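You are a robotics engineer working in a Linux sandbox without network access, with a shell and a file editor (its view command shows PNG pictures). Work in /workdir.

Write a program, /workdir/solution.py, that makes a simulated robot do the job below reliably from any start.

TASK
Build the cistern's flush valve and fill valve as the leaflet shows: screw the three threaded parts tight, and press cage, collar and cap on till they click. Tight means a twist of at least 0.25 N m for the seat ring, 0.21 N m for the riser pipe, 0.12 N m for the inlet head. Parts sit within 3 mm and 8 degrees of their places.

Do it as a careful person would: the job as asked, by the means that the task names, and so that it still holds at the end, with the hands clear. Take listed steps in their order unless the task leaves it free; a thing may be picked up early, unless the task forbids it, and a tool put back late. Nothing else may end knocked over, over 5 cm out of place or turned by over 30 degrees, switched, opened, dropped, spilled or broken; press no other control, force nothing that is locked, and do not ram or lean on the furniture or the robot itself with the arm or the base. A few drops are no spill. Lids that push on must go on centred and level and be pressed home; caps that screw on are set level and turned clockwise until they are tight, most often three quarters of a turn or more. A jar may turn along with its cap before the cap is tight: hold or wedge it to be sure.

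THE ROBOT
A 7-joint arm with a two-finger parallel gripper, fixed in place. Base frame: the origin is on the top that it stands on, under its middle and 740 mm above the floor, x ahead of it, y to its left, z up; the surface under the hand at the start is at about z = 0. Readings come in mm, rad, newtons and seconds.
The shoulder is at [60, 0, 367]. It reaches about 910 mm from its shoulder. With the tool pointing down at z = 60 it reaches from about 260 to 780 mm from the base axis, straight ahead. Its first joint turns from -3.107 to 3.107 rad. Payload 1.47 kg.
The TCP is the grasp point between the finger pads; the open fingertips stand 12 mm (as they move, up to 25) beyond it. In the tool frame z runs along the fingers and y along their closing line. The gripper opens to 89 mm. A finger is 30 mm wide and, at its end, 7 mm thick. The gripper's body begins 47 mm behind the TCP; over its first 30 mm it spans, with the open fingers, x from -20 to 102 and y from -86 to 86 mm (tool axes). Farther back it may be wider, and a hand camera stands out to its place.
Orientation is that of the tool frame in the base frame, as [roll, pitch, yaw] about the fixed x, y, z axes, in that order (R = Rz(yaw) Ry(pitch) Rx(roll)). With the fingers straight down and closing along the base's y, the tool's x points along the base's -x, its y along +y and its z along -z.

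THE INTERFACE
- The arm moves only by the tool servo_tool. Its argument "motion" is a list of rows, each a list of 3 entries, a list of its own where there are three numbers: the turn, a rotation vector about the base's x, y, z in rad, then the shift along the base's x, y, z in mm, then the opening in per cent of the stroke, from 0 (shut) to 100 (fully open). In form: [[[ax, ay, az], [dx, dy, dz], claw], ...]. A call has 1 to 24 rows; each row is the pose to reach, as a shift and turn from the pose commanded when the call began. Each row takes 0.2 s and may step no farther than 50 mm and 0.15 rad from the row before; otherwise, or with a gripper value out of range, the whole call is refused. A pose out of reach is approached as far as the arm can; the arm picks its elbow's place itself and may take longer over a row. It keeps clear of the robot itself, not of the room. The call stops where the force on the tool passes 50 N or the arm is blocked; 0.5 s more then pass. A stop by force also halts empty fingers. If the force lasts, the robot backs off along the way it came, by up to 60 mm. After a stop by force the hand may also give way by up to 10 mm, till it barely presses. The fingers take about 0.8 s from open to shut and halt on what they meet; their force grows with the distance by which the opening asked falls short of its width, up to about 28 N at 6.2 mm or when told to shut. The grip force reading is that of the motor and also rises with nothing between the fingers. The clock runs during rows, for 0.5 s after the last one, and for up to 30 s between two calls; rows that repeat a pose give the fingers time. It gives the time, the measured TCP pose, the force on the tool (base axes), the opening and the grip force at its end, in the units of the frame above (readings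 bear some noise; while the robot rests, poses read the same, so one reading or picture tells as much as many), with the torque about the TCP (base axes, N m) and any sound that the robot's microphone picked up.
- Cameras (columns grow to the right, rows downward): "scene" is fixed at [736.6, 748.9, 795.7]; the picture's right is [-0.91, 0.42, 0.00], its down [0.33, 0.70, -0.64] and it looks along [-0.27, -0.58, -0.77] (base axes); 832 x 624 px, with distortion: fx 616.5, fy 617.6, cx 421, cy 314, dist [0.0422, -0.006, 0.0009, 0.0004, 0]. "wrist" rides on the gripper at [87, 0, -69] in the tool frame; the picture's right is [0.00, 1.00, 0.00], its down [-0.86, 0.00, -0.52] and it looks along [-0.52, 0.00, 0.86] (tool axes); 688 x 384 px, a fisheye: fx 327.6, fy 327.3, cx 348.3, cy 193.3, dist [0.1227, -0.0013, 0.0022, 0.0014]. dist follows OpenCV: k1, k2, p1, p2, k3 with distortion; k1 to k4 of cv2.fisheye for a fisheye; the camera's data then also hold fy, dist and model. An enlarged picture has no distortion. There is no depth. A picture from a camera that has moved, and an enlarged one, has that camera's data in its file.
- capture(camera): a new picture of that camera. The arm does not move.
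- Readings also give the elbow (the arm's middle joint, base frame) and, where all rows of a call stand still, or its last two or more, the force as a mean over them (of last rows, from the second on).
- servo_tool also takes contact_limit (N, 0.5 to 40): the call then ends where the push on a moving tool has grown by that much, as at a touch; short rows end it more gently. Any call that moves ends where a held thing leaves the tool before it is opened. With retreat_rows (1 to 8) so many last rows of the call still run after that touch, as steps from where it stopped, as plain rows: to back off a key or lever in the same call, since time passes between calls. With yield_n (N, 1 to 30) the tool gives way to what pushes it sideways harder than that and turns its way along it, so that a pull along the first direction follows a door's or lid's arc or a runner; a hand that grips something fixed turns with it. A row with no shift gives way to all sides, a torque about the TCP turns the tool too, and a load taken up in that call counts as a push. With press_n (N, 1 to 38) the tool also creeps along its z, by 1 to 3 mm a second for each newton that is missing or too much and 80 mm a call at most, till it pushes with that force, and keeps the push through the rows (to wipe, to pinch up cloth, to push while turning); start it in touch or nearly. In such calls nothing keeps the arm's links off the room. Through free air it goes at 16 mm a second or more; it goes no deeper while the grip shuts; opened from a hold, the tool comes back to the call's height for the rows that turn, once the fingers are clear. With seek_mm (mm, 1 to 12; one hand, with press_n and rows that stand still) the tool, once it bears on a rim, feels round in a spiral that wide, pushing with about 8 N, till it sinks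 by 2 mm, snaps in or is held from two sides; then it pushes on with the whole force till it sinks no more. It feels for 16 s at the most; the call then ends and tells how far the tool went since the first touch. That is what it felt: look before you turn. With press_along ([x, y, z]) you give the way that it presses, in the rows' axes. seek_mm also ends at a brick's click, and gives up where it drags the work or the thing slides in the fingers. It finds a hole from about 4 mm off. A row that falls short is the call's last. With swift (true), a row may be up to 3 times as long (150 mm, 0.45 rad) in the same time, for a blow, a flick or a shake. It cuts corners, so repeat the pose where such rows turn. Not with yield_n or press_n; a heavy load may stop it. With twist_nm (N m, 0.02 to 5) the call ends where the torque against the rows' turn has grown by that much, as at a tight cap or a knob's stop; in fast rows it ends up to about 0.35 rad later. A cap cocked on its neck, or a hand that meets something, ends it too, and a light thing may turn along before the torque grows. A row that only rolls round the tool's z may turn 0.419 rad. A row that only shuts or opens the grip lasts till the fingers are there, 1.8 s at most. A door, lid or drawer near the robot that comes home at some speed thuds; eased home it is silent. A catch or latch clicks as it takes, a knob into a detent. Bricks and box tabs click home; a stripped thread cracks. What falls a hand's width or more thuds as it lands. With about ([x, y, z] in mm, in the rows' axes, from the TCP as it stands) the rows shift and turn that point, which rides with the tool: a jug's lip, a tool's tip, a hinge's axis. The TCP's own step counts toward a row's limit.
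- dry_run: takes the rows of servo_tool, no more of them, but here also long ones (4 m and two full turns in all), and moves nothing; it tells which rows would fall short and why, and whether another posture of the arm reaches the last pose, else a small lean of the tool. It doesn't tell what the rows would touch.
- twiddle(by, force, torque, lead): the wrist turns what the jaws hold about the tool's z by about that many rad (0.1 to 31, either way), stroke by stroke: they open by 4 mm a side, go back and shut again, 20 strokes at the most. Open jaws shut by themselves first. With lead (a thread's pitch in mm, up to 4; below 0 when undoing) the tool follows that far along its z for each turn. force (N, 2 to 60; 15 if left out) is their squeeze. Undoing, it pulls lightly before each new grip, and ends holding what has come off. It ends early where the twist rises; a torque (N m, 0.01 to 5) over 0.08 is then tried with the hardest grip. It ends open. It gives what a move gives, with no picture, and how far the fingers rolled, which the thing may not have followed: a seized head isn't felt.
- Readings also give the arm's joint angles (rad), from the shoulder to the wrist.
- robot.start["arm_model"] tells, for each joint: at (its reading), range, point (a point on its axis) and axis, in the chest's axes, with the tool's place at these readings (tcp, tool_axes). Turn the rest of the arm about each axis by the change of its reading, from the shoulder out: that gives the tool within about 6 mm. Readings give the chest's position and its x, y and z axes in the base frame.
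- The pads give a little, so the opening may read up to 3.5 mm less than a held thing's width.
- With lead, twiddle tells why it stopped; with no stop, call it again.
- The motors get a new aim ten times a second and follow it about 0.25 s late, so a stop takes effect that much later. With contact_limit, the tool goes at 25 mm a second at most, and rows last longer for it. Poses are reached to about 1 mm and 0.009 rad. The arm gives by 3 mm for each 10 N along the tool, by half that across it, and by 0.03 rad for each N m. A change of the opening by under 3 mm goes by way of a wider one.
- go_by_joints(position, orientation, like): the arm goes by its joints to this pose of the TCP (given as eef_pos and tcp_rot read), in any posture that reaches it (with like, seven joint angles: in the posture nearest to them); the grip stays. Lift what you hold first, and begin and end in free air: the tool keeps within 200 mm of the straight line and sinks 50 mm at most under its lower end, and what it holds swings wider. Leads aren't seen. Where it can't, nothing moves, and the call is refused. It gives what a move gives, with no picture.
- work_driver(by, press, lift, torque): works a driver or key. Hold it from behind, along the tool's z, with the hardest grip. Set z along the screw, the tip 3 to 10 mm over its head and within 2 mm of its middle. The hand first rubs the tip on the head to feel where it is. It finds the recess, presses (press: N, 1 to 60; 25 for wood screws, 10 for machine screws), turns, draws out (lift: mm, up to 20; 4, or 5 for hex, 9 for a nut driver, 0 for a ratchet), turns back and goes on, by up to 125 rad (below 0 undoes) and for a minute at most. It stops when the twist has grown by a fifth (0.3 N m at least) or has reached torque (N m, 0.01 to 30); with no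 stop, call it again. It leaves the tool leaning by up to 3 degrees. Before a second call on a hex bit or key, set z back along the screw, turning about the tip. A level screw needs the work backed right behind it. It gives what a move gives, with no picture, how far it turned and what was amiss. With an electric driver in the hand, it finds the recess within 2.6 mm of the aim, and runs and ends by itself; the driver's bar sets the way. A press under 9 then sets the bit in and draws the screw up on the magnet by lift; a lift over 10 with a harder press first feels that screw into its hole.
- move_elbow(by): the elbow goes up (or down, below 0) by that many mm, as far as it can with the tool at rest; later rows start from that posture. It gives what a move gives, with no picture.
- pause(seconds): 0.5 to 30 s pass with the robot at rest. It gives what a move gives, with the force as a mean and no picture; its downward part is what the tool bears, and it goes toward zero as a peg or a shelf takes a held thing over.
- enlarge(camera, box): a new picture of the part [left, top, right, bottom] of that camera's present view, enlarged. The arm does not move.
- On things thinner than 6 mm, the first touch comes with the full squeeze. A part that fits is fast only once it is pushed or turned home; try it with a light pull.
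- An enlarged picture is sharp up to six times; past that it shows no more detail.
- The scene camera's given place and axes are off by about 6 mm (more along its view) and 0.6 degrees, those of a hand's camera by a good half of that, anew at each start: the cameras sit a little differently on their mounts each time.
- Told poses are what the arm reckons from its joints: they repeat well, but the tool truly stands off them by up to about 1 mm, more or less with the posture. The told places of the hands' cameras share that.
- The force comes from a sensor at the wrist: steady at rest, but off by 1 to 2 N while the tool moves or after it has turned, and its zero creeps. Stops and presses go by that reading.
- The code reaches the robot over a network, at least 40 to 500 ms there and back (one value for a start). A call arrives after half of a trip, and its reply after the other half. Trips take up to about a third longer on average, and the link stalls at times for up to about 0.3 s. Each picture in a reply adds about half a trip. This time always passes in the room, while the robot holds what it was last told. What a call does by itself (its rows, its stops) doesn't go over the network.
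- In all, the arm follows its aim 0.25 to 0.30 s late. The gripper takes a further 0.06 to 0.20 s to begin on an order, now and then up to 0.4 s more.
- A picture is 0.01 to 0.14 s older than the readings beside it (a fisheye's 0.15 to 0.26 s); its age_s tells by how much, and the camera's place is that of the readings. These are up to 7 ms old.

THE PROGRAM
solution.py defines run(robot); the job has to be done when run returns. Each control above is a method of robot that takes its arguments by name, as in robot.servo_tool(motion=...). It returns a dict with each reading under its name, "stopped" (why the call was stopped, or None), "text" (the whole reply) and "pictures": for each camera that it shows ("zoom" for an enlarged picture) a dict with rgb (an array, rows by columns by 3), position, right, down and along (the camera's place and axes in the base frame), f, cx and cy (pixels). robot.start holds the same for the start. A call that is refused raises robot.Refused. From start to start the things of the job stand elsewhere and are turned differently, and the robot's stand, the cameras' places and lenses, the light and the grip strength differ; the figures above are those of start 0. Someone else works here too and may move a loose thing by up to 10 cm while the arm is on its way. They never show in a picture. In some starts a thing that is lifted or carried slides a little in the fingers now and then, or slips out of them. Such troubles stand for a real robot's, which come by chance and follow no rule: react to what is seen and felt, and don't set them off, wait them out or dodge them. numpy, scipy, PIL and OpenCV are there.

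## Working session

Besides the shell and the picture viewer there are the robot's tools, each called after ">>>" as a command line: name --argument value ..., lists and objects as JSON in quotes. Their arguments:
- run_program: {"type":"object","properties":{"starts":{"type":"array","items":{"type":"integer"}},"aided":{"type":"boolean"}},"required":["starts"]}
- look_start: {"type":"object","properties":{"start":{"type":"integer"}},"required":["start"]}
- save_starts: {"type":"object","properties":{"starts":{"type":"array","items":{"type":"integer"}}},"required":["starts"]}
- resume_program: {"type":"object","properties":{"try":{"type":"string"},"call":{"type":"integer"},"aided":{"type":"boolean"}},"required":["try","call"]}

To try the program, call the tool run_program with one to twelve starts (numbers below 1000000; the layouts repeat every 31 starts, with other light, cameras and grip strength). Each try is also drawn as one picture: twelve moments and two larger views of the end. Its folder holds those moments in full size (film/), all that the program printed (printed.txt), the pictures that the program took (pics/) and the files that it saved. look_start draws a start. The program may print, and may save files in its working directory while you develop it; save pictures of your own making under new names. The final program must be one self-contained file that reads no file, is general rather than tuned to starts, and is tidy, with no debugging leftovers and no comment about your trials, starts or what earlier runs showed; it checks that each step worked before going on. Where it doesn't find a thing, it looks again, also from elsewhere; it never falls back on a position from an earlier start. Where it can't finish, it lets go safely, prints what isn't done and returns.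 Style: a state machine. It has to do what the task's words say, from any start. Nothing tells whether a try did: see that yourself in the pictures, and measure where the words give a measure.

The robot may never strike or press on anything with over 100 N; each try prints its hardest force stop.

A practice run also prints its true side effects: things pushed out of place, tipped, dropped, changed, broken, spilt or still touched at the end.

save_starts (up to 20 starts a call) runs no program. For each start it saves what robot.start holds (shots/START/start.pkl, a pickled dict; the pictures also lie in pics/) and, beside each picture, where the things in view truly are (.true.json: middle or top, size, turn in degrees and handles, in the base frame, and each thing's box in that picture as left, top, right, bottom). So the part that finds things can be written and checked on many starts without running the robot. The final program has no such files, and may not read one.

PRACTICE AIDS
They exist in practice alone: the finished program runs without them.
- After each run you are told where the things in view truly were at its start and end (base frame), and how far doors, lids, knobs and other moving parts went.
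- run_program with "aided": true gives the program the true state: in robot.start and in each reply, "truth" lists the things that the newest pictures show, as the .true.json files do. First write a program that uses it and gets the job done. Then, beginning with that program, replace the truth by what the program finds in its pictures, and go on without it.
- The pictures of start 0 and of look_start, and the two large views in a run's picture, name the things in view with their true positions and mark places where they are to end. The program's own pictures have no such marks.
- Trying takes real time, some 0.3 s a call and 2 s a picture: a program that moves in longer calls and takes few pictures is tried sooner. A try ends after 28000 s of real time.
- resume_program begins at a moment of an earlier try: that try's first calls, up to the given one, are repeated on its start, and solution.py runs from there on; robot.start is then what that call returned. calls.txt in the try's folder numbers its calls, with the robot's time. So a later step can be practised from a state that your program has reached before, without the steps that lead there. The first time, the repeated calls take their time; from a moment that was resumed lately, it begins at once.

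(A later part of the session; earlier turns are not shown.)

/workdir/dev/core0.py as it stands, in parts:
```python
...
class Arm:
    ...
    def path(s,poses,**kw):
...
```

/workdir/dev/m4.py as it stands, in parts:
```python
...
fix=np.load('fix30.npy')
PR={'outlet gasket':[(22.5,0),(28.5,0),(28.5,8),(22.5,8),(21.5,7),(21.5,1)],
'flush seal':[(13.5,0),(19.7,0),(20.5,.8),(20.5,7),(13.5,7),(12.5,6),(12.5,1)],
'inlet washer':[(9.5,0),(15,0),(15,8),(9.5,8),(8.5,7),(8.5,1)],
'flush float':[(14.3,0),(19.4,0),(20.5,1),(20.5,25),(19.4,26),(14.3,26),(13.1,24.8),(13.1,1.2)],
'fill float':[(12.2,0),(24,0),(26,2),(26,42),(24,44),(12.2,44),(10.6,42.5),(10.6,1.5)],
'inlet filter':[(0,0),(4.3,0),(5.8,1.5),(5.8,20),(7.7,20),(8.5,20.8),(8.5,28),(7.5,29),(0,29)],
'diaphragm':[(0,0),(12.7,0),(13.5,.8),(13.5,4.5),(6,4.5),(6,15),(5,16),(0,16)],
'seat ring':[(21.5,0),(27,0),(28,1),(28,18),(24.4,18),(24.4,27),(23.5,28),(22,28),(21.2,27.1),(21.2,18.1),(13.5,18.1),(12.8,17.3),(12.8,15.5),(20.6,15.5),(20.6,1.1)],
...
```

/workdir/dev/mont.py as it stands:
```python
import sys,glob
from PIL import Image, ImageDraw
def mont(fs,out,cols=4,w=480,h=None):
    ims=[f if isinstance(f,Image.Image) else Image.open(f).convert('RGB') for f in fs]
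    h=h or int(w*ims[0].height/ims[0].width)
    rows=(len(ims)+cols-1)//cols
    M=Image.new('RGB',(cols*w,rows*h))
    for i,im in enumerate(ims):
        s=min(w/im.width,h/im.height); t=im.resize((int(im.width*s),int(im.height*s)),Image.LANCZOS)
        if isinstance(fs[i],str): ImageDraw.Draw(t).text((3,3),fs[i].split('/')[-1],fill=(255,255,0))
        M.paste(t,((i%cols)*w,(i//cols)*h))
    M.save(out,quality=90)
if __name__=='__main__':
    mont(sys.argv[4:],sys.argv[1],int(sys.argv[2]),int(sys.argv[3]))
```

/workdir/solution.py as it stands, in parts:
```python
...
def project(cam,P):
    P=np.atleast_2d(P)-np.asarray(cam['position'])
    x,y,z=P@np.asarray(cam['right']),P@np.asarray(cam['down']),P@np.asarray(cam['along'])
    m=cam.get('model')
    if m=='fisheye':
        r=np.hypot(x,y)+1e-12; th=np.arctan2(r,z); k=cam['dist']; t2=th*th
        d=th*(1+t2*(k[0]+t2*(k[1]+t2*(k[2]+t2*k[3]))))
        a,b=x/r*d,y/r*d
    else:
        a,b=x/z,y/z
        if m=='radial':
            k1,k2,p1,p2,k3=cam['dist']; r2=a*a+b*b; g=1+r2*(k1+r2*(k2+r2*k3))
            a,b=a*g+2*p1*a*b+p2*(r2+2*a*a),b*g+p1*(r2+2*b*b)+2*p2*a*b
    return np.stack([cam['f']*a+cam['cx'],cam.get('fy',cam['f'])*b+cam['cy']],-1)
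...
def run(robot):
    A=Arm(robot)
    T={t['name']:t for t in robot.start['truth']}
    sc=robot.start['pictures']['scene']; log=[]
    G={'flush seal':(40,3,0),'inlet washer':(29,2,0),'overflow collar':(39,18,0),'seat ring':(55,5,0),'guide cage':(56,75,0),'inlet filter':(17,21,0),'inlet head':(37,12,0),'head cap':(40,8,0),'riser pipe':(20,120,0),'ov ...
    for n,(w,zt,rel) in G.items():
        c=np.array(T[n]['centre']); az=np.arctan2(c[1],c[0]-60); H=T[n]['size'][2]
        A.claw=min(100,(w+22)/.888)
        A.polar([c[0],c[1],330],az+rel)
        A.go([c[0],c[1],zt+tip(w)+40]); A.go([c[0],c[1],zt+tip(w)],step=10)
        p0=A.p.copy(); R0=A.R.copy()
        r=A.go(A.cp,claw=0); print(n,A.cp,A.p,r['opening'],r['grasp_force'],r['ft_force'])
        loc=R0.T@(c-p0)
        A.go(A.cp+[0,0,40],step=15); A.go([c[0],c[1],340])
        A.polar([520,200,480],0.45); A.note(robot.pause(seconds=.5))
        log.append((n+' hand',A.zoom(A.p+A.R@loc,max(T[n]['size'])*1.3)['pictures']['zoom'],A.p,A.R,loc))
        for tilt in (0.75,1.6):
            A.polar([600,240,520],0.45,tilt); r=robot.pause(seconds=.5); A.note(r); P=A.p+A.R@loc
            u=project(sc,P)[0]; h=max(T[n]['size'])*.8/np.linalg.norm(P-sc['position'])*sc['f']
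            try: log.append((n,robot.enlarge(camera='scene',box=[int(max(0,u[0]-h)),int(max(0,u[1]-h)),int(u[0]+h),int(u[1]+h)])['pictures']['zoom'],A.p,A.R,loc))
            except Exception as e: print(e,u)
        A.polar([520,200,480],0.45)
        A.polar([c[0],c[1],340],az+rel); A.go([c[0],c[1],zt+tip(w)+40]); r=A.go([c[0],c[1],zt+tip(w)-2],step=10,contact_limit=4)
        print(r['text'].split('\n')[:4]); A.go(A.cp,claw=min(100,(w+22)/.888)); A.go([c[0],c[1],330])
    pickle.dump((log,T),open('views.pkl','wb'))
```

View /workdir/v/m.jpg

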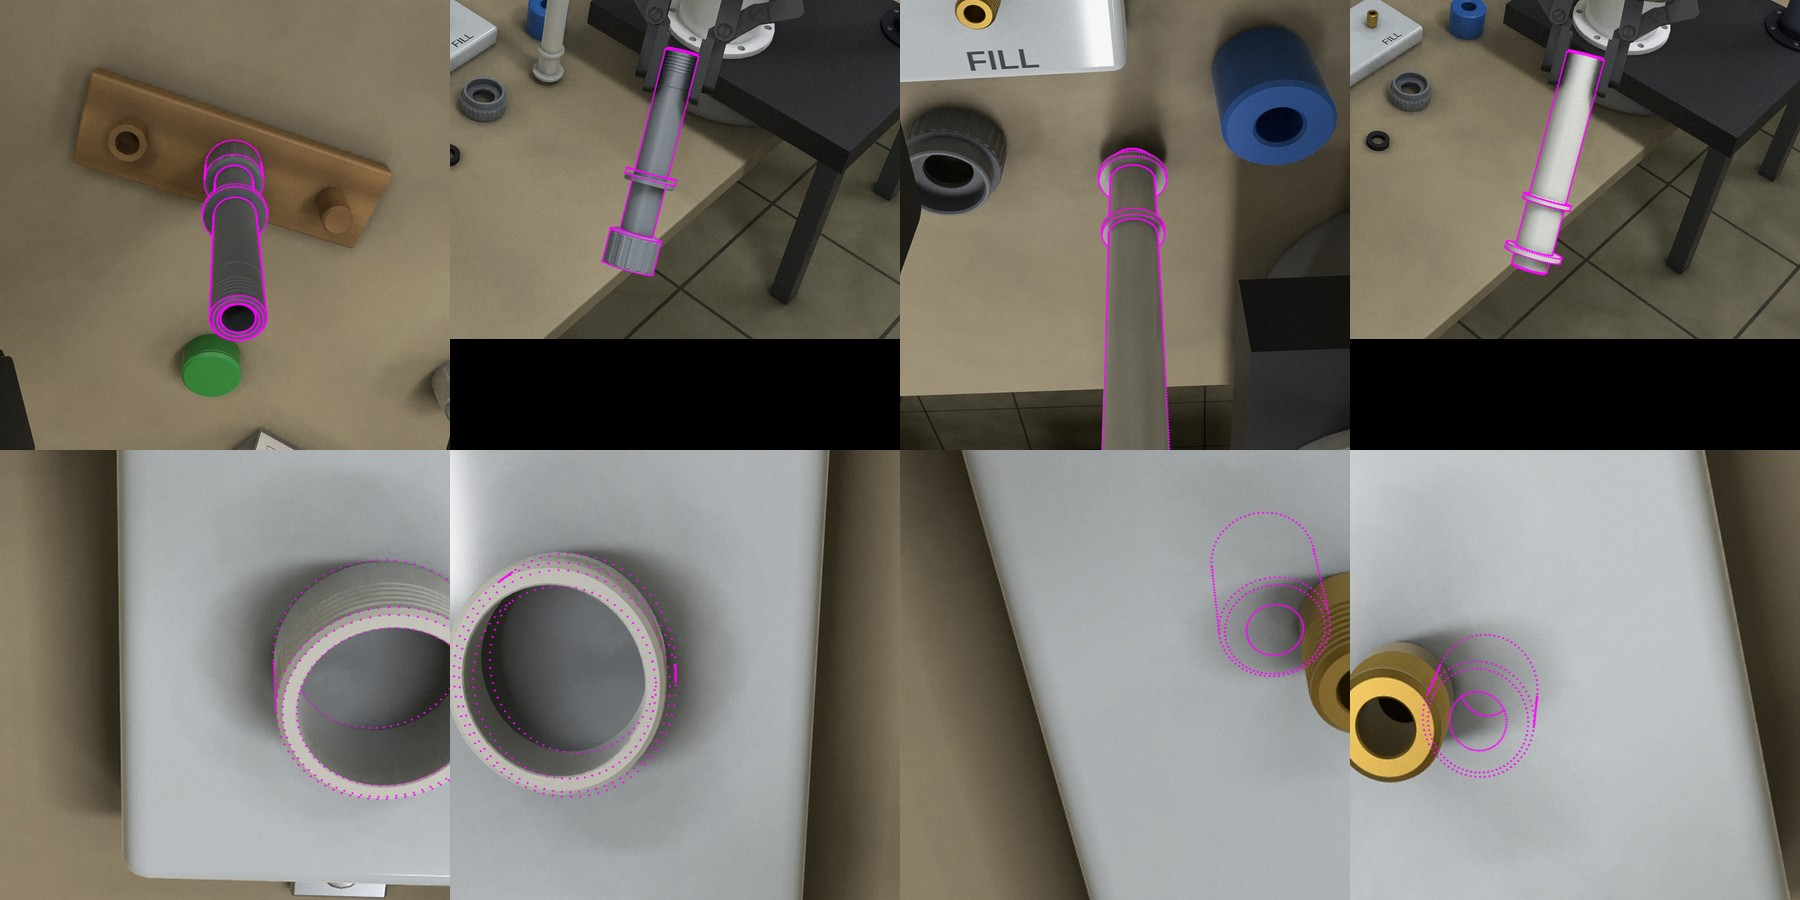

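```bash
cd /workdir
mkdir -p src && cat > src/00_head.py <<'EOF'
"""Builds a cistern's flush valve and fill valve in the order of the leaflet.

Every part is a solid of revolution. It is found by its colour and its rims, measured again in the
fingers, set on its valve by touch, and looked at once more in its place. Units: mm, rad, N, N m.
"""
from dataclasses import dataclass
from functools import cached_property

import cv2
import numpy as np
from scipy.optimize import least_squares
from scipy.spatial.transform import Rotation

UP = np.array([0.0, 0.0, 1.0])


def unit(v):
    return v / np.maximum(np.linalg.norm(v, axis=-1, keepdims=True), 1e-12)


def turn(vector):
    return Rotation.from_rotvec(vector).as_matrix()


def turn_between(a, b):
    """The shortest turn that takes direction a to direction b."""
    normal = np.cross(a, b)
    return turn(unit(normal) * np.arctan2(np.linalg.norm(normal), a @ b))


def angle_between(a, b):
    return float(np.arctan2(np.linalg.norm(np.cross(a, b)), a @ b))


def heading(angle):
    return np.array([np.cos(angle), np.sin(angle), 0.0])


def bearing(v):
    return float(np.arctan2(v[1], v[0]))


def wrap(angle):
    return (angle + np.pi) % (2 * np.pi) - np.pi


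def level_distance(a, b):
    return float(np.hypot(a[0] - b[0], a[1] - b[1]))


def at_height(point, z):
    return np.array([point[0], point[1], z], float)


def frame_about(axis):
    """Three axes as columns, the last of them the given one."""
    first = unit(np.cross(UP if abs(axis[2]) < 0.7 else [0.0, 1.0, 0.0], axis))
    return np.column_stack([first, np.cross(axis, first), axis])


EOF
cat > src/10_parts.py <<'EOF'
# ---------------------------------------------------------------------------------------- shapes

class Shape:
    """A solid of revolution, given by the corners (radius, height) of its section."""

    def __init__(self, name, colour, section, reversible=False):
        self.name, self.colour, self.reversible = name, colour, reversible
        self.section = np.array(section, float)
        self.radius, self.height = self.section.max(0)
        self.size = float(np.hypot(2 * self.radius, self.height))
        corners = np.where(self.section == 0, [-1, 0], self.section) * 10 + [0, 5]
        cells = np.zeros((int(self.height * 10) + 12, int(self.radius * 10) + 12), np.uint8)
        cv2.fillPoly(cells, [corners.round().astype(np.int32)], 1)
        self.cells = cv2.erode(cells, np.ones((5, 5), np.uint8)).astype(bool)

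    def sides(self):
        return zip(self.section, np.roll(self.section, -1, 0))

    def holds(self, points):
        """Which points, in the shape's own axes, lie inside its material."""
        row = np.clip(points[..., 2] * 10 + 5.5, 0, self.cells.shape[0] - 1)
        column = np.minimum(np.hypot(points[..., 0], points[..., 1]) * 10 + 0.5, self.cells.shape[1] - 1)
        return self.cells[row.astype(int), column.astype(int)]

    def depth_below_middle(self, axis):
        radii, heights = self.section.T
        return float((radii * np.hypot(axis[0], axis[1]) + (self.height / 2 - heights) * axis[2]).max())

    def lying_slopes(self):
        """How steeply the axis rises when the shape lies on one of the long sides of its hull."""
        hull = cv2.convexHull(self.section.astype(np.float32))[:, 0].astype(float)
        steps = np.roll(hull, -1, 0) - hull
        return [np.arctan2(-dr, dz) for dr, dz in steps if dz > 0.3 * self.height]


@dataclass
class Thing:
    """A shape at a place: its middle, and the direction from its foot to its top."""
    shape: Shape
    middle: np.ndarray
    axis: np.ndarray
    quality: float = 0.0

    @staticmethod
    def standing(shape, point, foot_z=0.0):
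        return Thing(shape, at_height(point, foot_z + shape.height / 2), UP)

    def point(self, height):
        return self.middle + self.axis * (height - self.shape.height / 2)

    @property
    def foot(self):
        return self.point(0.0)

    @property
    def top(self):
        return self.point(self.shape.height)

    @property
    def lowest(self):
        return self.middle[2] - self.shape.depth_below_middle(self.axis)

    @property
    def lean(self):
        return angle_between(self.axis, UP)

    def moved(self, shift, rotation=np.eye(3)):
        return Thing(self.shape, rotation @ self.middle + shift, rotation @ self.axis, self.quality)

    def revolve(self, radii, heights, angles):
        local = np.stack(np.broadcast_arrays(radii * np.cos(angles), radii * np.sin(angles), heights), -1)
        return local.reshape(-1, 3) @ frame_about(self.axis).T + self.foot

    def hides(self, points, eye):
        frame = frame_about(self.axis)
        start, way = (points - self.foot) @ frame, unit(eye - points) @ frame
        skip = np.maximum(((self.middle - points) @ frame * way).sum(1) - self.shape.size / 2, 0.0)
        steps = skip[:, None] + np.arange(0.4, self.shape.size, max(0.6, self.shape.size / 120))
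        return self.shape.holds(start[:, None] + way[:, None] * steps[..., None]).any(1)

    def edges(self, eye, spacing):
        """Points and tangents of the rims and flanks that can be seen from the eye."""
        local = (eye - self.foot) @ frame_about(self.axis)
        away = np.hypot(local[0], local[1])
        points, tangents = [], []
        for (r, z), (next_r, next_z) in self.shape.sides():
            if r == 0:
                continue
            rim = self.revolve(r, z, np.linspace(0, 2 * np.pi, int(2 * np.pi * r / spacing) + 4, False))
            points.append(rim)
            tangents.append(np.cross(self.axis, rim - self.foot) / r)
            if next_r == r and next_z - z > 2.5 and away > r:
                grazing = bearing(local) + np.array([[-1], [1]]) * np.arccos(r / away)
                flank = self.revolve(r, np.arange(z + 0.5, next_z, 0.7 * spacing), grazing)
                points.append(flank)
                tangents.append(np.tile(self.axis, (len(flank), 1)))
        points, tangents = np.concatenate(points), np.concatenate(tangents)
        seen = ~self.hides(points, eye)
        return points[seen], tangents[seen]

    def distance(self, points):
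        """From points to the outside of the thing, its bore counted as filled."""
        along = (points - self.foot) @ self.axis
        across = np.sqrt(np.maximum(((points - self.foot) ** 2).sum(-1) - along ** 2, 0.0))
        nearest = np.inf
        for (r, z), (next_r, next_z) in self.shape.sides():
            if next_z - z > 2.5:
                low = 0.0 if z < 2.5 else z
                high = self.shape.height if next_z > self.shape.height - 2.5 else next_z
                gaps = np.stack([across - max(r, next_r), np.maximum(low - along, along - high)], -1)
                nearest = np.minimum(nearest, signed_length(gaps))
        return nearest


@dataclass
class Block:
    """A box: its middle, its axes as columns and half of its size."""
    middle: np.ndarray
    axes: np.ndarray
    half: tuple

    def distance(self, points):
        return signed_length(np.abs((points - self.middle) @ self.axes) - self.half)

    def hides(self, points, eye):
        start, way = (points - self.middle) @ self.axes, (eye - points) @ self.axes + 1e-9
        one, other = (-np.array(self.half) - start) / way, (self.half - start) / way
        enter, leave = np.minimum(one, other).max(1), np.maximum(one, other).min(1)
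        return (enter < leave) & (leave > 0) & (enter < 1)


def signed_length(gaps):
    return np.linalg.norm(np.maximum(gaps, 0.0), axis=-1) + np.minimum(gaps.max(-1), 0.0)


GASKET = Shape("outlet gasket", "black", [
    (22.5, 0), (28.5, 0), (28.5, 8), (22.5, 8), (21.5, 7), (21.5, 1)], reversible=True)
WASHER = Shape("inlet washer", "black", [
    (9.5, 0), (14.9, 0), (14.9, 8), (9.5, 8), (8.5, 7), (8.5, 1)], reversible=True)
SEAT = Shape("seat ring", "grey", [
    (22.4, 0), (27.8, 0), (27.8, 18), (24.4, 18), (24.4, 27.2), (23.6, 28), (22.4, 28), (21.4, 27),
    (21.4, 18), (13.4, 18), (13.4, 15), (21.4, 15), (21.4, 1)])
RISER = Shape("riser pipe", "grey", [
    (9.3, 0), (15.2, 0), (15.2, 20.5), (10, 20.5), (10, 55), (15, 55), (15, 58), (10, 58), (10, 133),
    (9, 134), (7.2, 134), (6.2, 133), (6.2, 19), (8.3, 19), (8.3, 1)])
SEAL = Shape("flush seal", "red", [
    (13.5, 0), (20.5, 0), (20.5, 7), (13.5, 7), (12.5, 6), (12.5, 1)], reversible=True)
FILL_FLOAT = Shape("fill float", "blue", [
    (12.2, 0), (24, 0), (26, 2), (26, 42), (24, 44), (12.2, 44), (10.7, 42.5), (10.7, 1.5)], reversible=True)
TUBE = Shape("overflow tube", "white", [
    (9, 0), (10.8, 0), (12, 1.2), (12, 10), (19, 10), (19, 14), (12.5, 14), (12.5, 46), (16, 46),
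    (16, 49), (12.5, 49), (12.5, 149), (11.5, 150), (9, 150)])
FILTER = Shape("inlet filter", "yellow", [
    (0, 0), (4.4, 0), (5.65, 1.25), (5.65, 20), (8.5, 20), (8.5, 28), (7.5, 29), (0, 29)])
FLUSH_FLOAT = Shape("flush float", "green", [
    (14.3, 0), (19.5, 0), (20.5, 1), (20.5, 25), (19.5, 26), (14.3, 26), (13.1, 24.8), (13.1, 1.2)],
    reversible=True)
HEAD = Shape("inlet head", "white", [
    (11.7, 0), (19, 0), (19, 28), (17, 28), (17, 36.2), (16.2, 37), (15.1, 37), (14.3, 36.2), (14.3, 28),
    (3.9, 28), (3.9, 25.5), (10.5, 25.5), (10.5, 1.2)])
CAGE = Shape("guide cage", "teal", [
    (25.8, 0), (28, 0), (28, 91.5), (26.5, 93), (13.4, 93), (13.4, 90), (24.8, 88), (24.8, 1)])
DIAPHRAGM = Shape("diaphragm", "orange", [
    (0, 0), (12.9, 0), (13.7, 0.8), (13.7, 4.5), (6, 4.5), (6, 15), (5, 16), (0, 16)])
COLLAR = Shape("overflow collar", "blue", [
    (13.9, 0), (15.9, 0), (15.9, 13), (20, 13), (20, 28), (17, 28), (17, 16), (9.5, 16), (9.5, 10.5),
    (12.9, 10.5), (12.9, 1)])
CAP = Shape("head cap", "green", [
    (18.4, 0), (20.5, 0), (20.5, 19), (18.5, 21), (0, 21), (0, 17), (17.4, 17), (17.4, 1)])
OUTLET = Shape("outlet", "white", [(17, 0), (20.8, 0), (20.8, 21), (19.7, 22), (17, 22)])
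INLET = Shape("inlet", "yellow", [(4, 0), (7.9, 0), (7.9, 23), (6.8, 24), (4, 24)])
PARTS = [GASKET, WASHER, SEAT, RISER, SEAL, FILL_FLOAT, TUBE, FILTER, FLUSH_FLOAT, HEAD, CAGE, DIAPHRAGM, COLLAR, CAP]
FLOOR_Z = 30.0
PEG_BLOCK_Z = 14.0


EOF
cat > src/20_vision.py <<'EOF'
# ---------------------------------------------------------------------------------------- seeing

# Hue (middle and half width, degrees), saturation and brightness (1 is the table's) of each paint,
# in a picture that is balanced so that the table has TABLE_COLOUR.
PAINTS = {
    "red": (2, 12, 0.48, 1.0, 0.2, 9), "orange": (19, 9, 0.67, 1.0, 0.25, 9),
    "yellow": (44, 11, 0.6, 1.0, 0.3, 9), "green": (112, 32, 0.3, 1.0, 0.12, 9),
    "teal": (176, 22, 0.3, 1.0, 0.12, 9), "blue": (217, 17, 0.35, 1.0, 0.12, 9),
    "black": (0, 180, 0.0, 0.5, 0.0, 0.45), "grey": (0, 180, 0.0, 0.19, 0.35, 1.05),
    "white": (0, 180, 0.0, 0.22, 0.8, 9), "wood": (27, 8, 0.45, 0.8, 0.3, 9),
}
TABLE_COLOUR = np.array([165.0, 148.0, 115.0])
DIRECTIONS = 8


class View:
    """A picture with its camera. mount corrects the told place: a shift and a turn in camera axes."""

    def __init__(self, picture, mount=np.zeros(6), balance=np.ones(3)):
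        self.picture, self.balance = picture, balance
        self.rgb = np.asarray(picture["rgb"], np.float32)
        self.extent = np.array(self.rgb.shape[1::-1])
        self.focal = np.array([picture["f"], picture.get("fy", picture["f"])])
        self.centre = np.array([picture["cx"], picture["cy"]])
        self.remount(mount)

    def remount(self, mount):
        axes = np.array([self.picture[name] for name in ("right", "down", "along")], float)
        self.eye = self.picture["position"] + mount[:3] @ axes
        self.axes = turn(mount[3:]) @ axes

    def shrunk(self, factor):
        picture = dict(self.picture, rgb=cv2.resize(self.rgb, None, None, factor, factor, cv2.INTER_AREA))
        view = View(picture, balance=self.balance)
        view.eye, view.axes = self.eye, self.axes
        view.focal, view.centre = self.focal * factor, (self.centre + 0.5) * factor - 0.5
        return view

    def spread(self, angle):
        """How far from the picture's centre, in focal lengths, a ray at this angle falls."""
        model, k = self.picture.get("model"), self.picture.get("dist")
        if model == "fisheye":
            return angle * np.polyval([*k[::-1], 1.0], angle ** 2)
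        slope = np.tan(np.minimum(angle, 1.0 if model == "radial" else 1.5))
        return slope * np.polyval([k[4], k[1], k[0], 1.0], slope ** 2) if model == "radial" else slope

    def project(self, points):
        local = (points - self.eye) @ self.axes.T
        angle = np.arctan2(np.hypot(local[..., 0], local[..., 1]), local[..., 2])
        return unit(local[..., :2]) * self.spread(angle)[..., None] * self.focal + self.centre

    def meet(self, pixels, z):
        """Where the rays of these pixels reach the height z."""
        offset = (pixels - self.centre) / self.focal
        angles = np.linspace(0, 1.5, 1500)
        angle = np.interp(np.linalg.norm(offset, axis=-1, keepdims=True), self.spread(angles), angles)
        rays = np.concatenate([unit(offset) * np.sin(angle), np.cos(angle)], -1) @ self.axes
        return self.eye + rays * (z - self.eye[2]) / np.minimum(rays[..., 2:], -1e-3)

    def scale(self, point):
        return self.focal[0] / np.linalg.norm(point - self.eye)

    def shows(self, pixels, margin=2):
        return ((pixels >= margin) & (pixels < self.extent - 1 - margin)).all(-1)

    def sample(self, image, points):
        """The image's values at these points; NaN outside the picture."""
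        pixels = self.project(points)
        column, row = np.moveaxis(np.clip(pixels.round().astype(int), 0, self.extent - 1), -1, 0)
        values = image[row, column].astype(float)
        values[~self.shows(pixels)] = np.nan
        return values

    def table_balance(self, point):
        """The gains that give the table round this point its usual hue."""
        grid = np.mgrid[-240:241:8, -240:241:8, 0:1].reshape(3, -1).T + at_height(point, 0)
        colours = self.sample(cv2.blur(self.rgb, (3, 3)), grid) + 1.0
        tints = np.log(colours / colours[:, 1:2])[np.isfinite(colours[:, 0])]
        usual = np.median(tints, 0)
        for _ in range(4):
            off = np.linalg.norm(tints - usual, axis=1)
            usual = np.median(tints[off <= np.median(off)], 0)
        return TABLE_COLOUR / TABLE_COLOUR[1] / np.exp(usual)

    @cached_property
    def hsv(self):
        hue, saturation, value = cv2.split(cv2.cvtColor(
            cv2.GaussianBlur(self.rgb, (0, 0), 0.7) * self.balance.astype(np.float32), cv2.COLOR_RGB2HSV))
        table = (np.abs(hue - 40) < 12) & (np.abs(saturation - 0.31) < 0.07)
        return hue, saturation, value / max(np.median(value[table] if table.mean() > 0.05 else value), 1.0)

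    def paint(self, colour):
        middle, width, dull, vivid, dark, bright = PAINTS[colour]
        hue, saturation, value = self.hsv
        return ((np.abs((hue - middle + 180) % 360 - 180) <= width) & (saturation >= dull)
                & (saturation <= vivid) & (value >= dark) & (value <= bright)).astype(np.float32)

    @cached_property
    def gradients(self):
        smooth = cv2.GaussianBlur(np.log(self.rgb + 25), (0, 0), 0.9)
        return cv2.Sobel(smooth, cv2.CV_32F, 1, 0) / 8, cv2.Sobel(smooth, cv2.CV_32F, 0, 1) / 8

    @cached_property
    def edge_maps(self):
        """For each direction of an edge's normal, how surely such an edge passes each pixel."""
        gx, gy = self.gradients
        cosine, sine = (gx * gx - gy * gy).sum(2), 2 * (gx * gy).sum(2)
        strength = np.hypot(cosine, sine) ** 0.5
        ridge = strength / (cv2.dilate(strength, np.ones((3, 3), np.uint8)) + 1e-6)
        sure = np.clip((strength - 0.01) / 0.03, 0, 1) * np.clip(2 * ridge - 0.5, 0, 1)
        doubled = np.arctan2(sine, cosine)
        return [sure * np.clip(1.7 - np.abs(wrap(doubled - 2 * np.pi * k / DIRECTIONS)) * 1.6, 0, 1)
                for k in range(DIRECTIONS)]

    def outline(self, thing, spacing, screens=()):
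        """The thing's visible edges: points, their pixels and their normals in the picture."""
        points, tangents = thing.edges(self.eye, spacing)
        for screen in screens:
            seen = ~screen.hides(points, self.eye)
            points, tangents = points[seen], tangents[seen]
        pixels = self.project(points)
        return points, pixels, unit(self.project(points + 0.02 * tangents) - pixels)[:, ::-1] * [1, -1]

    def silhouette(self, thing):
        """Pixels that the thing covers, and pixels just beside it."""
        radii, heights = thing.shape.section.T[..., None]
        rims = self.project(thing.revolve(radii, heights, np.linspace(0, 2 * np.pi, 17))).reshape(-1, 17, 2)
        corner = rims.min((0, 1)).astype(int) - 8
        rims = ((rims - corner) * 16).astype(np.int32)
        mask = np.zeros(rims.max((0, 1))[::-1] // 16 + 8, np.uint8)
        for rim, following in zip(rims, np.roll(rims, -1, 0)):
            for quad in np.stack([rim[:-1], rim[1:], following[1:], following[:-1]], 1):
                cv2.fillConvexPoly(mask, quad, 1, cv2.LINE_8, 4)
        beside = cv2.dilate(mask, np.ones((9, 9), np.uint8)) - cv2.dilate(mask, np.ones((3, 3), np.uint8))
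        groups = [np.argwhere(m)[:, ::-1] + corner for m in (mask, beside)]
        return [g[(np.arange(60) * 0.618 % 1 * len(g)).astype(int)] for g in groups]

    def nearest_edges(self, pixels, normals, reach):
        """How far along its normal each pixel has an edge, and whether it has one."""
        offsets = np.arange(-np.ceil(reach) - 1, np.ceil(reach) + 1.1, 0.5)
        places = (pixels[:, None] + offsets[:, None] * normals[:, None]).astype(np.float32)
        gx, gy = (cv2.remap(g, places, None, cv2.INTER_LINEAR) for g in self.gradients)
        nx, ny = normals.T[..., None, None]
        strength = np.linalg.norm(gx * nx + gy * ny, axis=2)
        before, here, after = strength[:, :-4], strength[:, 2:-2], strength[:, 4:]
        peak = ((here > strength[:, 1:-3]) & (here >= strength[:, 3:-1]) & (here > 0.018)
                & (here > 2.5 * np.linalg.norm(gx * ny - gy * nx, axis=2)[:, 2:-2]))
        exact = offsets[2:-2] + np.clip((before - after) / (2 * (before - 2 * here + after) - 1e-9), -0.5, 0.5)
        best = (peak * np.sqrt(here) * np.exp(-(1.5 * exact / reach) ** 2)).argmax(1)
        return exact[np.arange(len(best)), best], peak.any(1)


def slide_template(view, thing, reach, screens=(), paint=None):
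    """Slides the thing's picture by up to reach pixels; returns the best score and its shift."""
    scale = view.scale(thing.middle)
    _, pixels, normals = view.outline(thing, max(2.0 / scale, thing.shape.size / 40), screens)
    if len(pixels) < 8:
        return 0.0, np.zeros(2)
    side = 2 * reach + 1

    def mean_over(images, places):
        total = np.zeros((side, side), np.float32)
        for image, (left, top) in zip(images, places.round().astype(int) - reach):
            window = image[max(top, 0):max(top + side, 0), max(left, 0):max(left + side, 0)]
            row, column = max(-top, 0), max(-left, 0)
            total[row:row + window.shape[0], column:column + window.shape[1]] += window
        return total / len(places)

    bins = (np.arctan2(normals[:, 1], normals[:, 0]) / np.pi * DIRECTIONS).round().astype(int) % DIRECTIONS
    score = mean_over([view.edge_maps[k] for k in bins], pixels)
    if paint is not None:
        inside, beside = (mean_over([paint] * len(group), group) for group in view.silhouette(thing))
        score *= np.clip(inside * 1.8, 0, 1) * (1 - 0.5 * beside)
    row, column = np.unravel_index(cv2.GaussianBlur(score, (0, 0), 0.7).argmax(), score.shape)
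    return float(score[row, column]), np.array([column, row], float) - reach


def fallen_axes(shape):
    """The ways in which the axis of a part that has fallen over may point."""
    count = 72 if shape.height > 80 else 24
    angles = np.linspace(0, 2 * np.pi, count, False)[:count // 2 if shape.reversible else count]
    lying = [heading(a) * np.cos(slope) + UP * np.sin(slope) for slope in shape.lying_slopes() for a in angles]
    return lying if shape.reversible else lying + [-UP]


def scan(view, shape, axes, floor=0.0, admit=lambda point: True, cell=48):
    """The likeliest places of a shape on a level surface, anywhere in the view, the best first."""
    paint = view.paint(shape.colour)
    cover = cv2.boxFilter(paint, -1, (cell + 16, cell + 16), normalize=False)
    pixels = np.mgrid[cell // 3:view.extent[0]:cell, cell // 3:view.extent[1]:cell].reshape(2, -1).T
    found = []
    for pixel, point in zip(pixels, view.meet(pixels, shape.radius)):
        painted = cover[pixel[1], pixel[0]]
        if not admit(point) or not 40 * view.scale(point) ** 2 < painted:
            continue
        tries = []
        for axis in axes:
            z = floor + shape.depth_below_middle(axis)
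            score, shift = slide_template(view, Thing(shape, view.meet(pixel, z), axis), cell // 2 + 2, paint=paint)
            tries.append(Thing(shape, view.meet(pixel + shift, z), axis, score))
        for thing in sorted(tries, key=lambda t: -t.quality)[:3]:
            if thing.quality > 0.12:
                score, shift = slide_template(view, thing, 4, paint=paint)
                middle = view.meet(view.project(thing.middle) + shift, thing.middle[2])
                found.append(Thing(shape, middle, thing.axis, score))
    distinct = []
    for thing in sorted(found, key=lambda t: -t.quality):
        if admit(thing.middle) and all(level_distance(thing.middle, t.middle) > shape.size / 2 for t in distinct):
            distinct.append(thing)
    return distinct


def home_in(view, thing, reach, screens=(), by_colour=True):
    """Shifts a thing on its level, by up to reach mm, to where it suits the picture best."""
    small = view.shrunk(min(1.0, max(70 / thing.shape.size, 1.0) / view.scale(thing.middle)))
    paint = small.paint(thing.shape.colour) if by_colour else None
    score, shift = slide_template(small, thing, int(reach * small.scale(thing.middle)) + 1, screens, paint)
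    return Thing(thing.shape, small.meet(small.project(thing.middle) + shift, thing.middle[2]), thing.axis, score)


def edge_pairs(view, thing, reach, screens=()):
    """The thing's edge points that have a picture edge within reach mm, with that edge and its normal;
    and the share of all its edge points that lie right on one."""
    scale = view.scale(thing.middle)
    points, pixels, normals = view.outline(thing, max(1.5 / scale, thing.shape.radius / 14), screens)
    total, shown = len(points), view.shows(pixels)
    points, pixels, normals = points[shown], pixels[shown], normals[shown]
    if len(points) < 12:
        return points[:0], pixels[:0], normals[:0], 0.0
    offsets, found = view.nearest_edges(pixels, normals, max(reach * scale, 1.5))
    share = (found & (np.abs(offsets) < max(0.2 * scale, 0.8))).sum() / max(len(points), 0.7 * total)
    return points[found], (pixels + offsets[:, None] * normals)[found], normals[found], float(share)


def softened(errors):
    """Residuals whose squares grow only logarithmically, so that stray edges count for little."""
    return np.sign(errors) * np.sqrt(np.log1p(errors ** 2))


def fit(view, start, shift_doubt, lean_doubt, screens=(), prior=None, axes=np.eye(3), reaches=(1.2, 0.7, 0.4, 0.3)):
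    """Fits a thing to the picture's edges. The doubts tell how far it may be from the prior along and
    about the given axes."""
    prior = prior or start
    doubts = np.concatenate([np.broadcast_to(shift_doubt, 3), np.broadcast_to(lean_doubt, 3)])
    thing, scale = start, view.scale(start.middle)
    for reach in reaches:
        points, edges, normals, _ = edge_pairs(view, thing, reach, screens)
        if len(points) < 12:
            return Thing(start.shape, start.middle, start.axis)
        noise = max(0.3 * reach, 0.4 / scale)
        weight = np.sqrt(60 / max(len(points), 60))
        offset = np.concatenate([(thing.middle - prior.middle) @ axes, np.cross(prior.axis, thing.axis) @ axes])

        def residuals(x):
            step = x * doubts
            moved = (points - thing.middle) @ turn(axes @ step[3:]).T + thing.middle + axes @ step[:3]
            errors = ((view.project(moved) - edges) * normals).sum(1) / scale
            return np.concatenate([weight * softened(errors / noise), x + offset / doubts])

        step = least_squares(residuals, np.zeros(6), method="lm", max_nfev=80).x * doubts
        thing = Thing(thing.shape, thing.middle + axes @ step[:3], turn(axes @ step[3:]) @ thing.axis)
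    thing.quality = edge_pairs(view, thing, 0.3, screens)[3]
    return thing


EOF
cat > build.sh <<'EOF'
#!/bin/bash
cd /workdir; cat src/*.py "$@" > solution.py
EOF
chmod +x build.sh
cat > dev/t_scan.py <<'EOF'
import sys,json,pickle,time,glob,os
os.environ['OPENBLAS_NUM_THREADS']='1'
exec(''.join(open(f).read() for f in sorted(glob.glob('/workdir/src/[012]*.py'))))
cv2.setNumThreads(1)
def job(s):
    out=[]
    st=pickle.load(open(f'/workdir/shots/{s}/start.pkl','rb')); T={t['name']:t for t in json.load(open(f'/workdir/shots/{s}/pics/000_scene.true.json'))['things']}
    v=View(st['pictures']['scene']); v.balance=v.table_balance(v.meet(v.centre,0)); t0=time.time()
    adm=lambda p: 90<level_distance(p,[60,0])<900
    for sh in PARTS:
        c=scan(v,sh,[UP],14 if sh is RISER else 0,adm)
        if sh.name not in T: continue
        d=[level_distance(t.middle,T[sh.name]['centre']) for t in c]
        k=[i for i,x in enumerate(d) if x<35]
        if not k or k[0]>0 or c[0].quality<.4: out.append(f"{sh.name}{'(lying)' if T[sh.name]['tilt'] else ''} rank{k[:1]} {[round(t.quality,2) for t in c[:max(k[:1]+[1])+1]]}")
    a=scan(v,OUTLET,[UP],30,adm)[:12]; b=scan(v,INLET,[UP],30,adm)[:6]
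    pr=[(x.quality+y.quality,i,j,x,y) for i,x in enumerate(a) for j,y in enumerate(b) if abs(level_distance(x.middle,y.middle)-115)<15]
    if pr:
        q,i,j,x,y=max(pr,key=lambda p:p[0]); e=unit(y.middle-x.middle); n=np.cross(UP,e); m=(x.middle+y.middle)/2
        txt=f'stubs {i},{j} {x.quality:.2f} {y.quality:.2f} d{level_distance(x.middle,y.middle):.1f} r{level_distance(x.middle,[60,0]):.0f},{level_distance(y.middle,[60,0]):.0f} dir{np.degrees(wrap(bearing(e)-bearing(m-[60,0,0]))):.0f}'
        if 'leaflet' in T: L=T['leaflet']; txt+=f" leaf {(L['centre']-m)@e:.0f},{(L['centre']-m)@n:.0f},{np.degrees(wrap(np.radians(L['yaw'])-bearing(e))):.0f}"
    else: txt='NO STUBS'
    return f'{s} {time.time()-t0:.0f}s {txt} | '+'; '.join(out)
from multiprocessing import Pool
for r in Pool(2).imap(job,[int(a) for a in sys.argv[1:]] or range(31)): print(r,flush=True)
EOF
time python3 dev/t_scan.py
```

```text
0 7s stubs 4,1 0.28 0.25 d115.0 r524,423 dir-151 leaf -31,347,1 | head cap rank[1] [0.8, 0.76]
1 7s stubs 11,0 0.17 0.69 d111.9 r311,259 dir118 | riser pipe rank[12] [0.25, 0.2, 0.17, 0.17, 0.17, 0.16, 0.16, 0.15, 0.15, 0.14, 0.14, 0.13, 0.12]; inlet head rank[] [0.3, 0.26]; diaphragm rank[] [0.58]
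2 6s stubs 0,0 0.43 0.52 d121.2 r325,282 dir111 leaf 410,-275,-172 | riser pipe rank[] [0.49, 0.3]; overflow tube(lying) rank[] [0.27, 0.21]; inlet filter rank[] [0.58, 0.3]; inlet head rank[4] [0.33, 0.31, 0.29, 0.27, 0.24]
3 10s stubs 3,1 0.27 0.39 d115.5 r387,280 dir-159 | 
4 7s stubs 4,1 0.25 0.26 d113.8 r405,307 dir-149 leaf 53,324,-3 | inlet head rank[] [0.32, 0.32]; diaphragm rank[] []
5 7s stubs 1,0 0.28 0.37 d116.3 r425,332 dir-143 | inlet filter rank[1] [0.33, 0.21]; inlet head rank[0] [0.37, 0.3]
6 8s stubs 1,1 0.26 0.51 d113.9 r224,268 dir-67 leaf -4,300,-8 | inlet washer rank[] [0.38, 0.34]; inlet head rank[0] [0.37, 0.3]
7 7s stubs 0,0 0.36 0.42 d118.0 r381,263 dir-178 leaf -283,119,45 | riser pipe rank[] [0.55, 0.34]; inlet head rank[0] [0.38, 0.33]; head cap rank[] [0.71, 0.69]
8 6s stubs 2,1 0.32 0.31 d117.9 r500,395 dir-153 leaf 82,318,4 | head cap rank[1] [0.85, 0.82]
9 8s stubs 1,0 0.30 0.38 d115.1 r486,391 dir-146 leaf -14,305,-1 | inlet filter(lying) rank[] [0.27, 0.25]; head cap rank[1] [0.81, 0.47]
10 6s stubs 0,1 0.40 0.47 d116.9 r304,385 dir-46 leaf 410,21,-105 | 
11 7s stubs 3,1 0.26 0.33 d117.8 r442,336 dir-154 leaf -73,335,10 | riser pipe rank[0] [0.38, 0.29]; head cap rank[1] [0.77, 0.69]
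12 8s stubs 1,1 0.32 0.34 d115.7 r471,376 dir-145 leaf -57,300,-1 | head cap rank[1] [0.85, 0.84]
13 5s stubs 9,0 0.19 0.66 d127.2 r322,211 dir-151 leaf -228,212,31 | overflow tube(lying) rank[] [0.16, 0.16]; inlet head rank[] [0.41, 0.27]; diaphragm rank[] []
14 6s stubs 1,1 0.29 0.31 d116.9 r378,294 dir-136 leaf -104,297,-15 | inlet head rank[0] [0.38, 0.31]; head cap rank[1] [0.72, 0.48]
15 6s stubs 2,0 0.35 0.71 d101.7 r257,253 dir-92 leaf 305,373,-56 | 
16 4s stubs 3,1 0.26 0.29 d113.4 r503,399 dir-157 leaf -17,340,0 | head cap rank[1] [0.76, 0.74]
17 5s stubs 1,1 0.36 0.41 d107.5 r409,403 dir93 leaf -133,-263,130 | head cap rank[2] [0.75, 0.34, 0.34]
18 5s stubs 3,1 0.28 0.41 d121.8 r399,401 dir89 | inlet washer rank[23] [0.33, 0.33, 0.33, 0.31, 0.3, 0.28, 0.28, 0.27, 0.26, 0.26, 0.24, 0.24, 0.24, 0.23, 0.23, 0.2, 0.2, 0.19, 0.19, 0.18, 0.18, 0.16, 0.15, 0.15]; flush seal rank[0] [0.34]; overflow collar rank[2] [0.26, 0.24, 0.2]
19 5s stubs 0,1 0.28 0.30 d118.2 r470,374 dir-144 leaf -86,300,-4 | inlet head rank[] [0.31, 0.26]; head cap rank[1] [0.8, 0.36]
20 5s stubs 6,0 0.22 0.67 d127.5 r334,218 dir155 | inlet head rank[0] [0.39, 0.33]
21 7s stubs 1,0 0.29 0.41 d123.7 r220,316 dir-38 | riser pipe rank[8] [0.19, 0.19, 0.19, 0.18, 0.17, 0.16, 0.15, 0.14, 0.14]; inlet filter rank[0] [0.35, 0.32]; diaphragm rank[0] [0.27]
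22 6s NO STUBS | overflow tube rank[0] [0.29, 0.18]
23 5s stubs 0,1 0.35 0.38 d115.6 r439,351 dir-140 leaf -12,346,-2 | inlet head rank[0] [0.33, 0.27]
24 7s stubs 1,1 0.32 0.33 d114.7 r417,322 dir-146 leaf -85,314,4 | overflow tube(lying) rank[] [0.41, 0.2]
25 5s stubs 2,1 0.27 0.46 d113.9 r562,459 dir-156 | inlet head rank[0] [0.32, 0.3]
26 5s stubs 1,1 0.39 0.28 d117.5 r446,392 dir117 leaf -263,-123,106 | 
27 7s stubs 0,1 0.30 0.39 d116.0 r474,376 dir-148 | inlet head rank[1] [0.29, 0.27]; head cap rank[1] [0.79, 0.71]
28 4s stubs 2,0 0.27 0.32 d117.1 r407,333 dir-130 leaf -88,322,1 | inlet filter(lying) rank[0] [0.36, 0.25]; head cap rank[1] [0.78, 0.76]
29 7s stubs 0,1 0.41 0.56 d113.7 r437,348 dir-142 leaf -72,317,5 | overflow tube(lying) rank[] [0.2, 0.17]
30 4s stubs 0,0 0.47 0.67 d101.5 r439,513 dir43 leaf 129,-153,-162 | riser pipe rank[] [0.48, 0.22]; fill float rank[1] [0.32, 0.31]; inlet filter rank[] [0.71, 0.26]; inlet head rank[] [0.42, 0.32]; diaphragm rank[] [0.15]; head cap rank[] [0.74, 0.7]
real	1m38.990s
user	3m12.225s
sys	0m0.856s
```

```bash
cd /workdir && cat > dev/lib.py <<'EOF'
import sys,json,pickle,time,glob,os
os.environ['OPENBLAS_NUM_THREADS']='1'
sys.path.insert(0,'/workdir/dev')
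for _f in sorted(glob.glob('/workdir/src/*.py')): exec(compile(open(_f).read(),_f,'exec'))
from mont import mont
from PIL import Image
np.set_printoptions(suppress=True,precision=3,linewidth=170)
def shot(s):
    st=pickle.load(open(f'/workdir/shots/{s}/start.pkl','rb')); T={}
    for c in('scene','wrist'): T.update({t['name']:t for t in json.load(open(f'/workdir/shots/{s}/pics/000_{c}.true.json'))['things']})
    return st,T
def loadpic(path):
    p=json.load(open(path[:-4]+'.json')); p={k:(np.array(v) if isinstance(v,list) else v) for k,v in p.items()}; p['rgb']=np.array(Image.open(path).convert('RGB')); return p
def draw(v,things,screens=()):
    im=np.clip(v.rgb,0,255).astype(np.uint8).copy()
    for t in things:
        for u in v.outline(t,1.0,screens)[1]: cv2.circle(im,tuple(int(x) for x in np.round(u*16)),14,(255,0,255),-1,cv2.LINE_AA,4)
    return Image.fromarray(im)
def rectify(v,c,z,half,res):
    g=np.arange(-half,half,res); P=np.stack(np.meshgrid(g+c[0],-g+c[1],[z]),-1)[:,:,0]
    return cv2.remap(v.rgb,v.project(P).astype(np.float32),None,cv2.INTER_LINEAR)
EOF
cat > dev/t1.py <<'EOF'
from lib import *
log,T=pickle.load(open('/workdir/runs/006_start30/views.pkl','rb')); fix=np.load('/workdir/dev/fix30.npy')
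V=[View(l[1],fix) for l in log if l[0]=='base']
for sh,p in((OUTLET,[356,-280]),(INLET,[240,-280])):
    rays=[]
    for v in V:
        t=fit(v,home_in(v,Thing.standing(sh,p,28),25,by_colour=False),3,.001); print(sh.name,t.top,t.quality); rays.append((v.eye,unit(t.top-v.eye)))
    A=sum(np.eye(3)-np.outer(d,d) for e,d in rays); print(' tri',np.linalg.solve(A,sum((np.eye(3)-np.outer(d,d))@e for e,d in rays)))
ims=[]
def grid(im,c,half,res,st=50):
    im=np.clip(im,0,255).astype(np.uint8).copy()
    for x in range(-1000,1000,st):
        for y in range(-1000,1000,st):
            cv2.circle(im,(int((x-c[0]+half)/res),int((c[1]+half-y)/res)),3 if x==y==0 else 1,(255,0,0),-1)
    return Image.fromarray(im)
ims.append(grid(np.mean([rectify(v,[300,-280],28,150,.5) for v in V],0),[300,-280],150,.5))
for s in (6,12,0):
    st,T=shot(s); v=View(st['pictures']['scene']); v.balance=v.table_balance(v.meet(v.centre,0)); O=[]
    for sh in (GASKET,SEAL,FILL_FLOAT,CAGE,COLLAR,DIAPHRAGM,SEAT,RISER,FLUSH_FLOAT,TUBE):
        t0=Thing(sh,np.array(T[sh.name]['centre']),UP); t=home_in(v,t0,50)
        if t.quality>.4: O.append((t0.middle,v.project(t.middle)))
    def res(x):
        v.remount(x*[6,6,9,.01,.01,.01]); return np.r_[np.concatenate([v.project(P)-u for P,u in O]),x*.5]
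    r=least_squares(res,np.zeros(6),loss='soft_l1'); print(s,r.x,np.abs(res(r.x)).mean())
    ims.append(grid(rectify(v,[0,0],100,300,1)*1.4,[0,0],300,1))
mont(ims,'/workdir/v/m.jpg',2,600,600)
EOF
cd dev; python3 t1.py
```

```text
outlet [ 357.641 -279.58    48.263] 0.6856368563685636
outlet [ 355.123 -280.217   49.361] 0.7807486631016043
outlet [ 356.419 -281.845   50.678] 0.6547945205479452
 tri [ 355.403 -280.237   52.374]
inlet [ 241.847 -279.703   48.833] 0.819935691318328
inlet [ 238.917 -279.954   48.373] 0.7410071942446043
inlet [ 239.88  -284.957   47.81 ] 0.6902356902356902
 tri [ 240.941 -280.292   53.518]
6 [ 0.348  0.077 -0.029 -0.309 -0.242  0.54 ] 0.23283600924163167
12 [ 0.231 -0.211 -0.841  0.131  0.491  0.591] 0.2863043597277539
0 [-0.145 -0.019  1.028 -0.816  0.544  0.864] 0.2817317910557619
```

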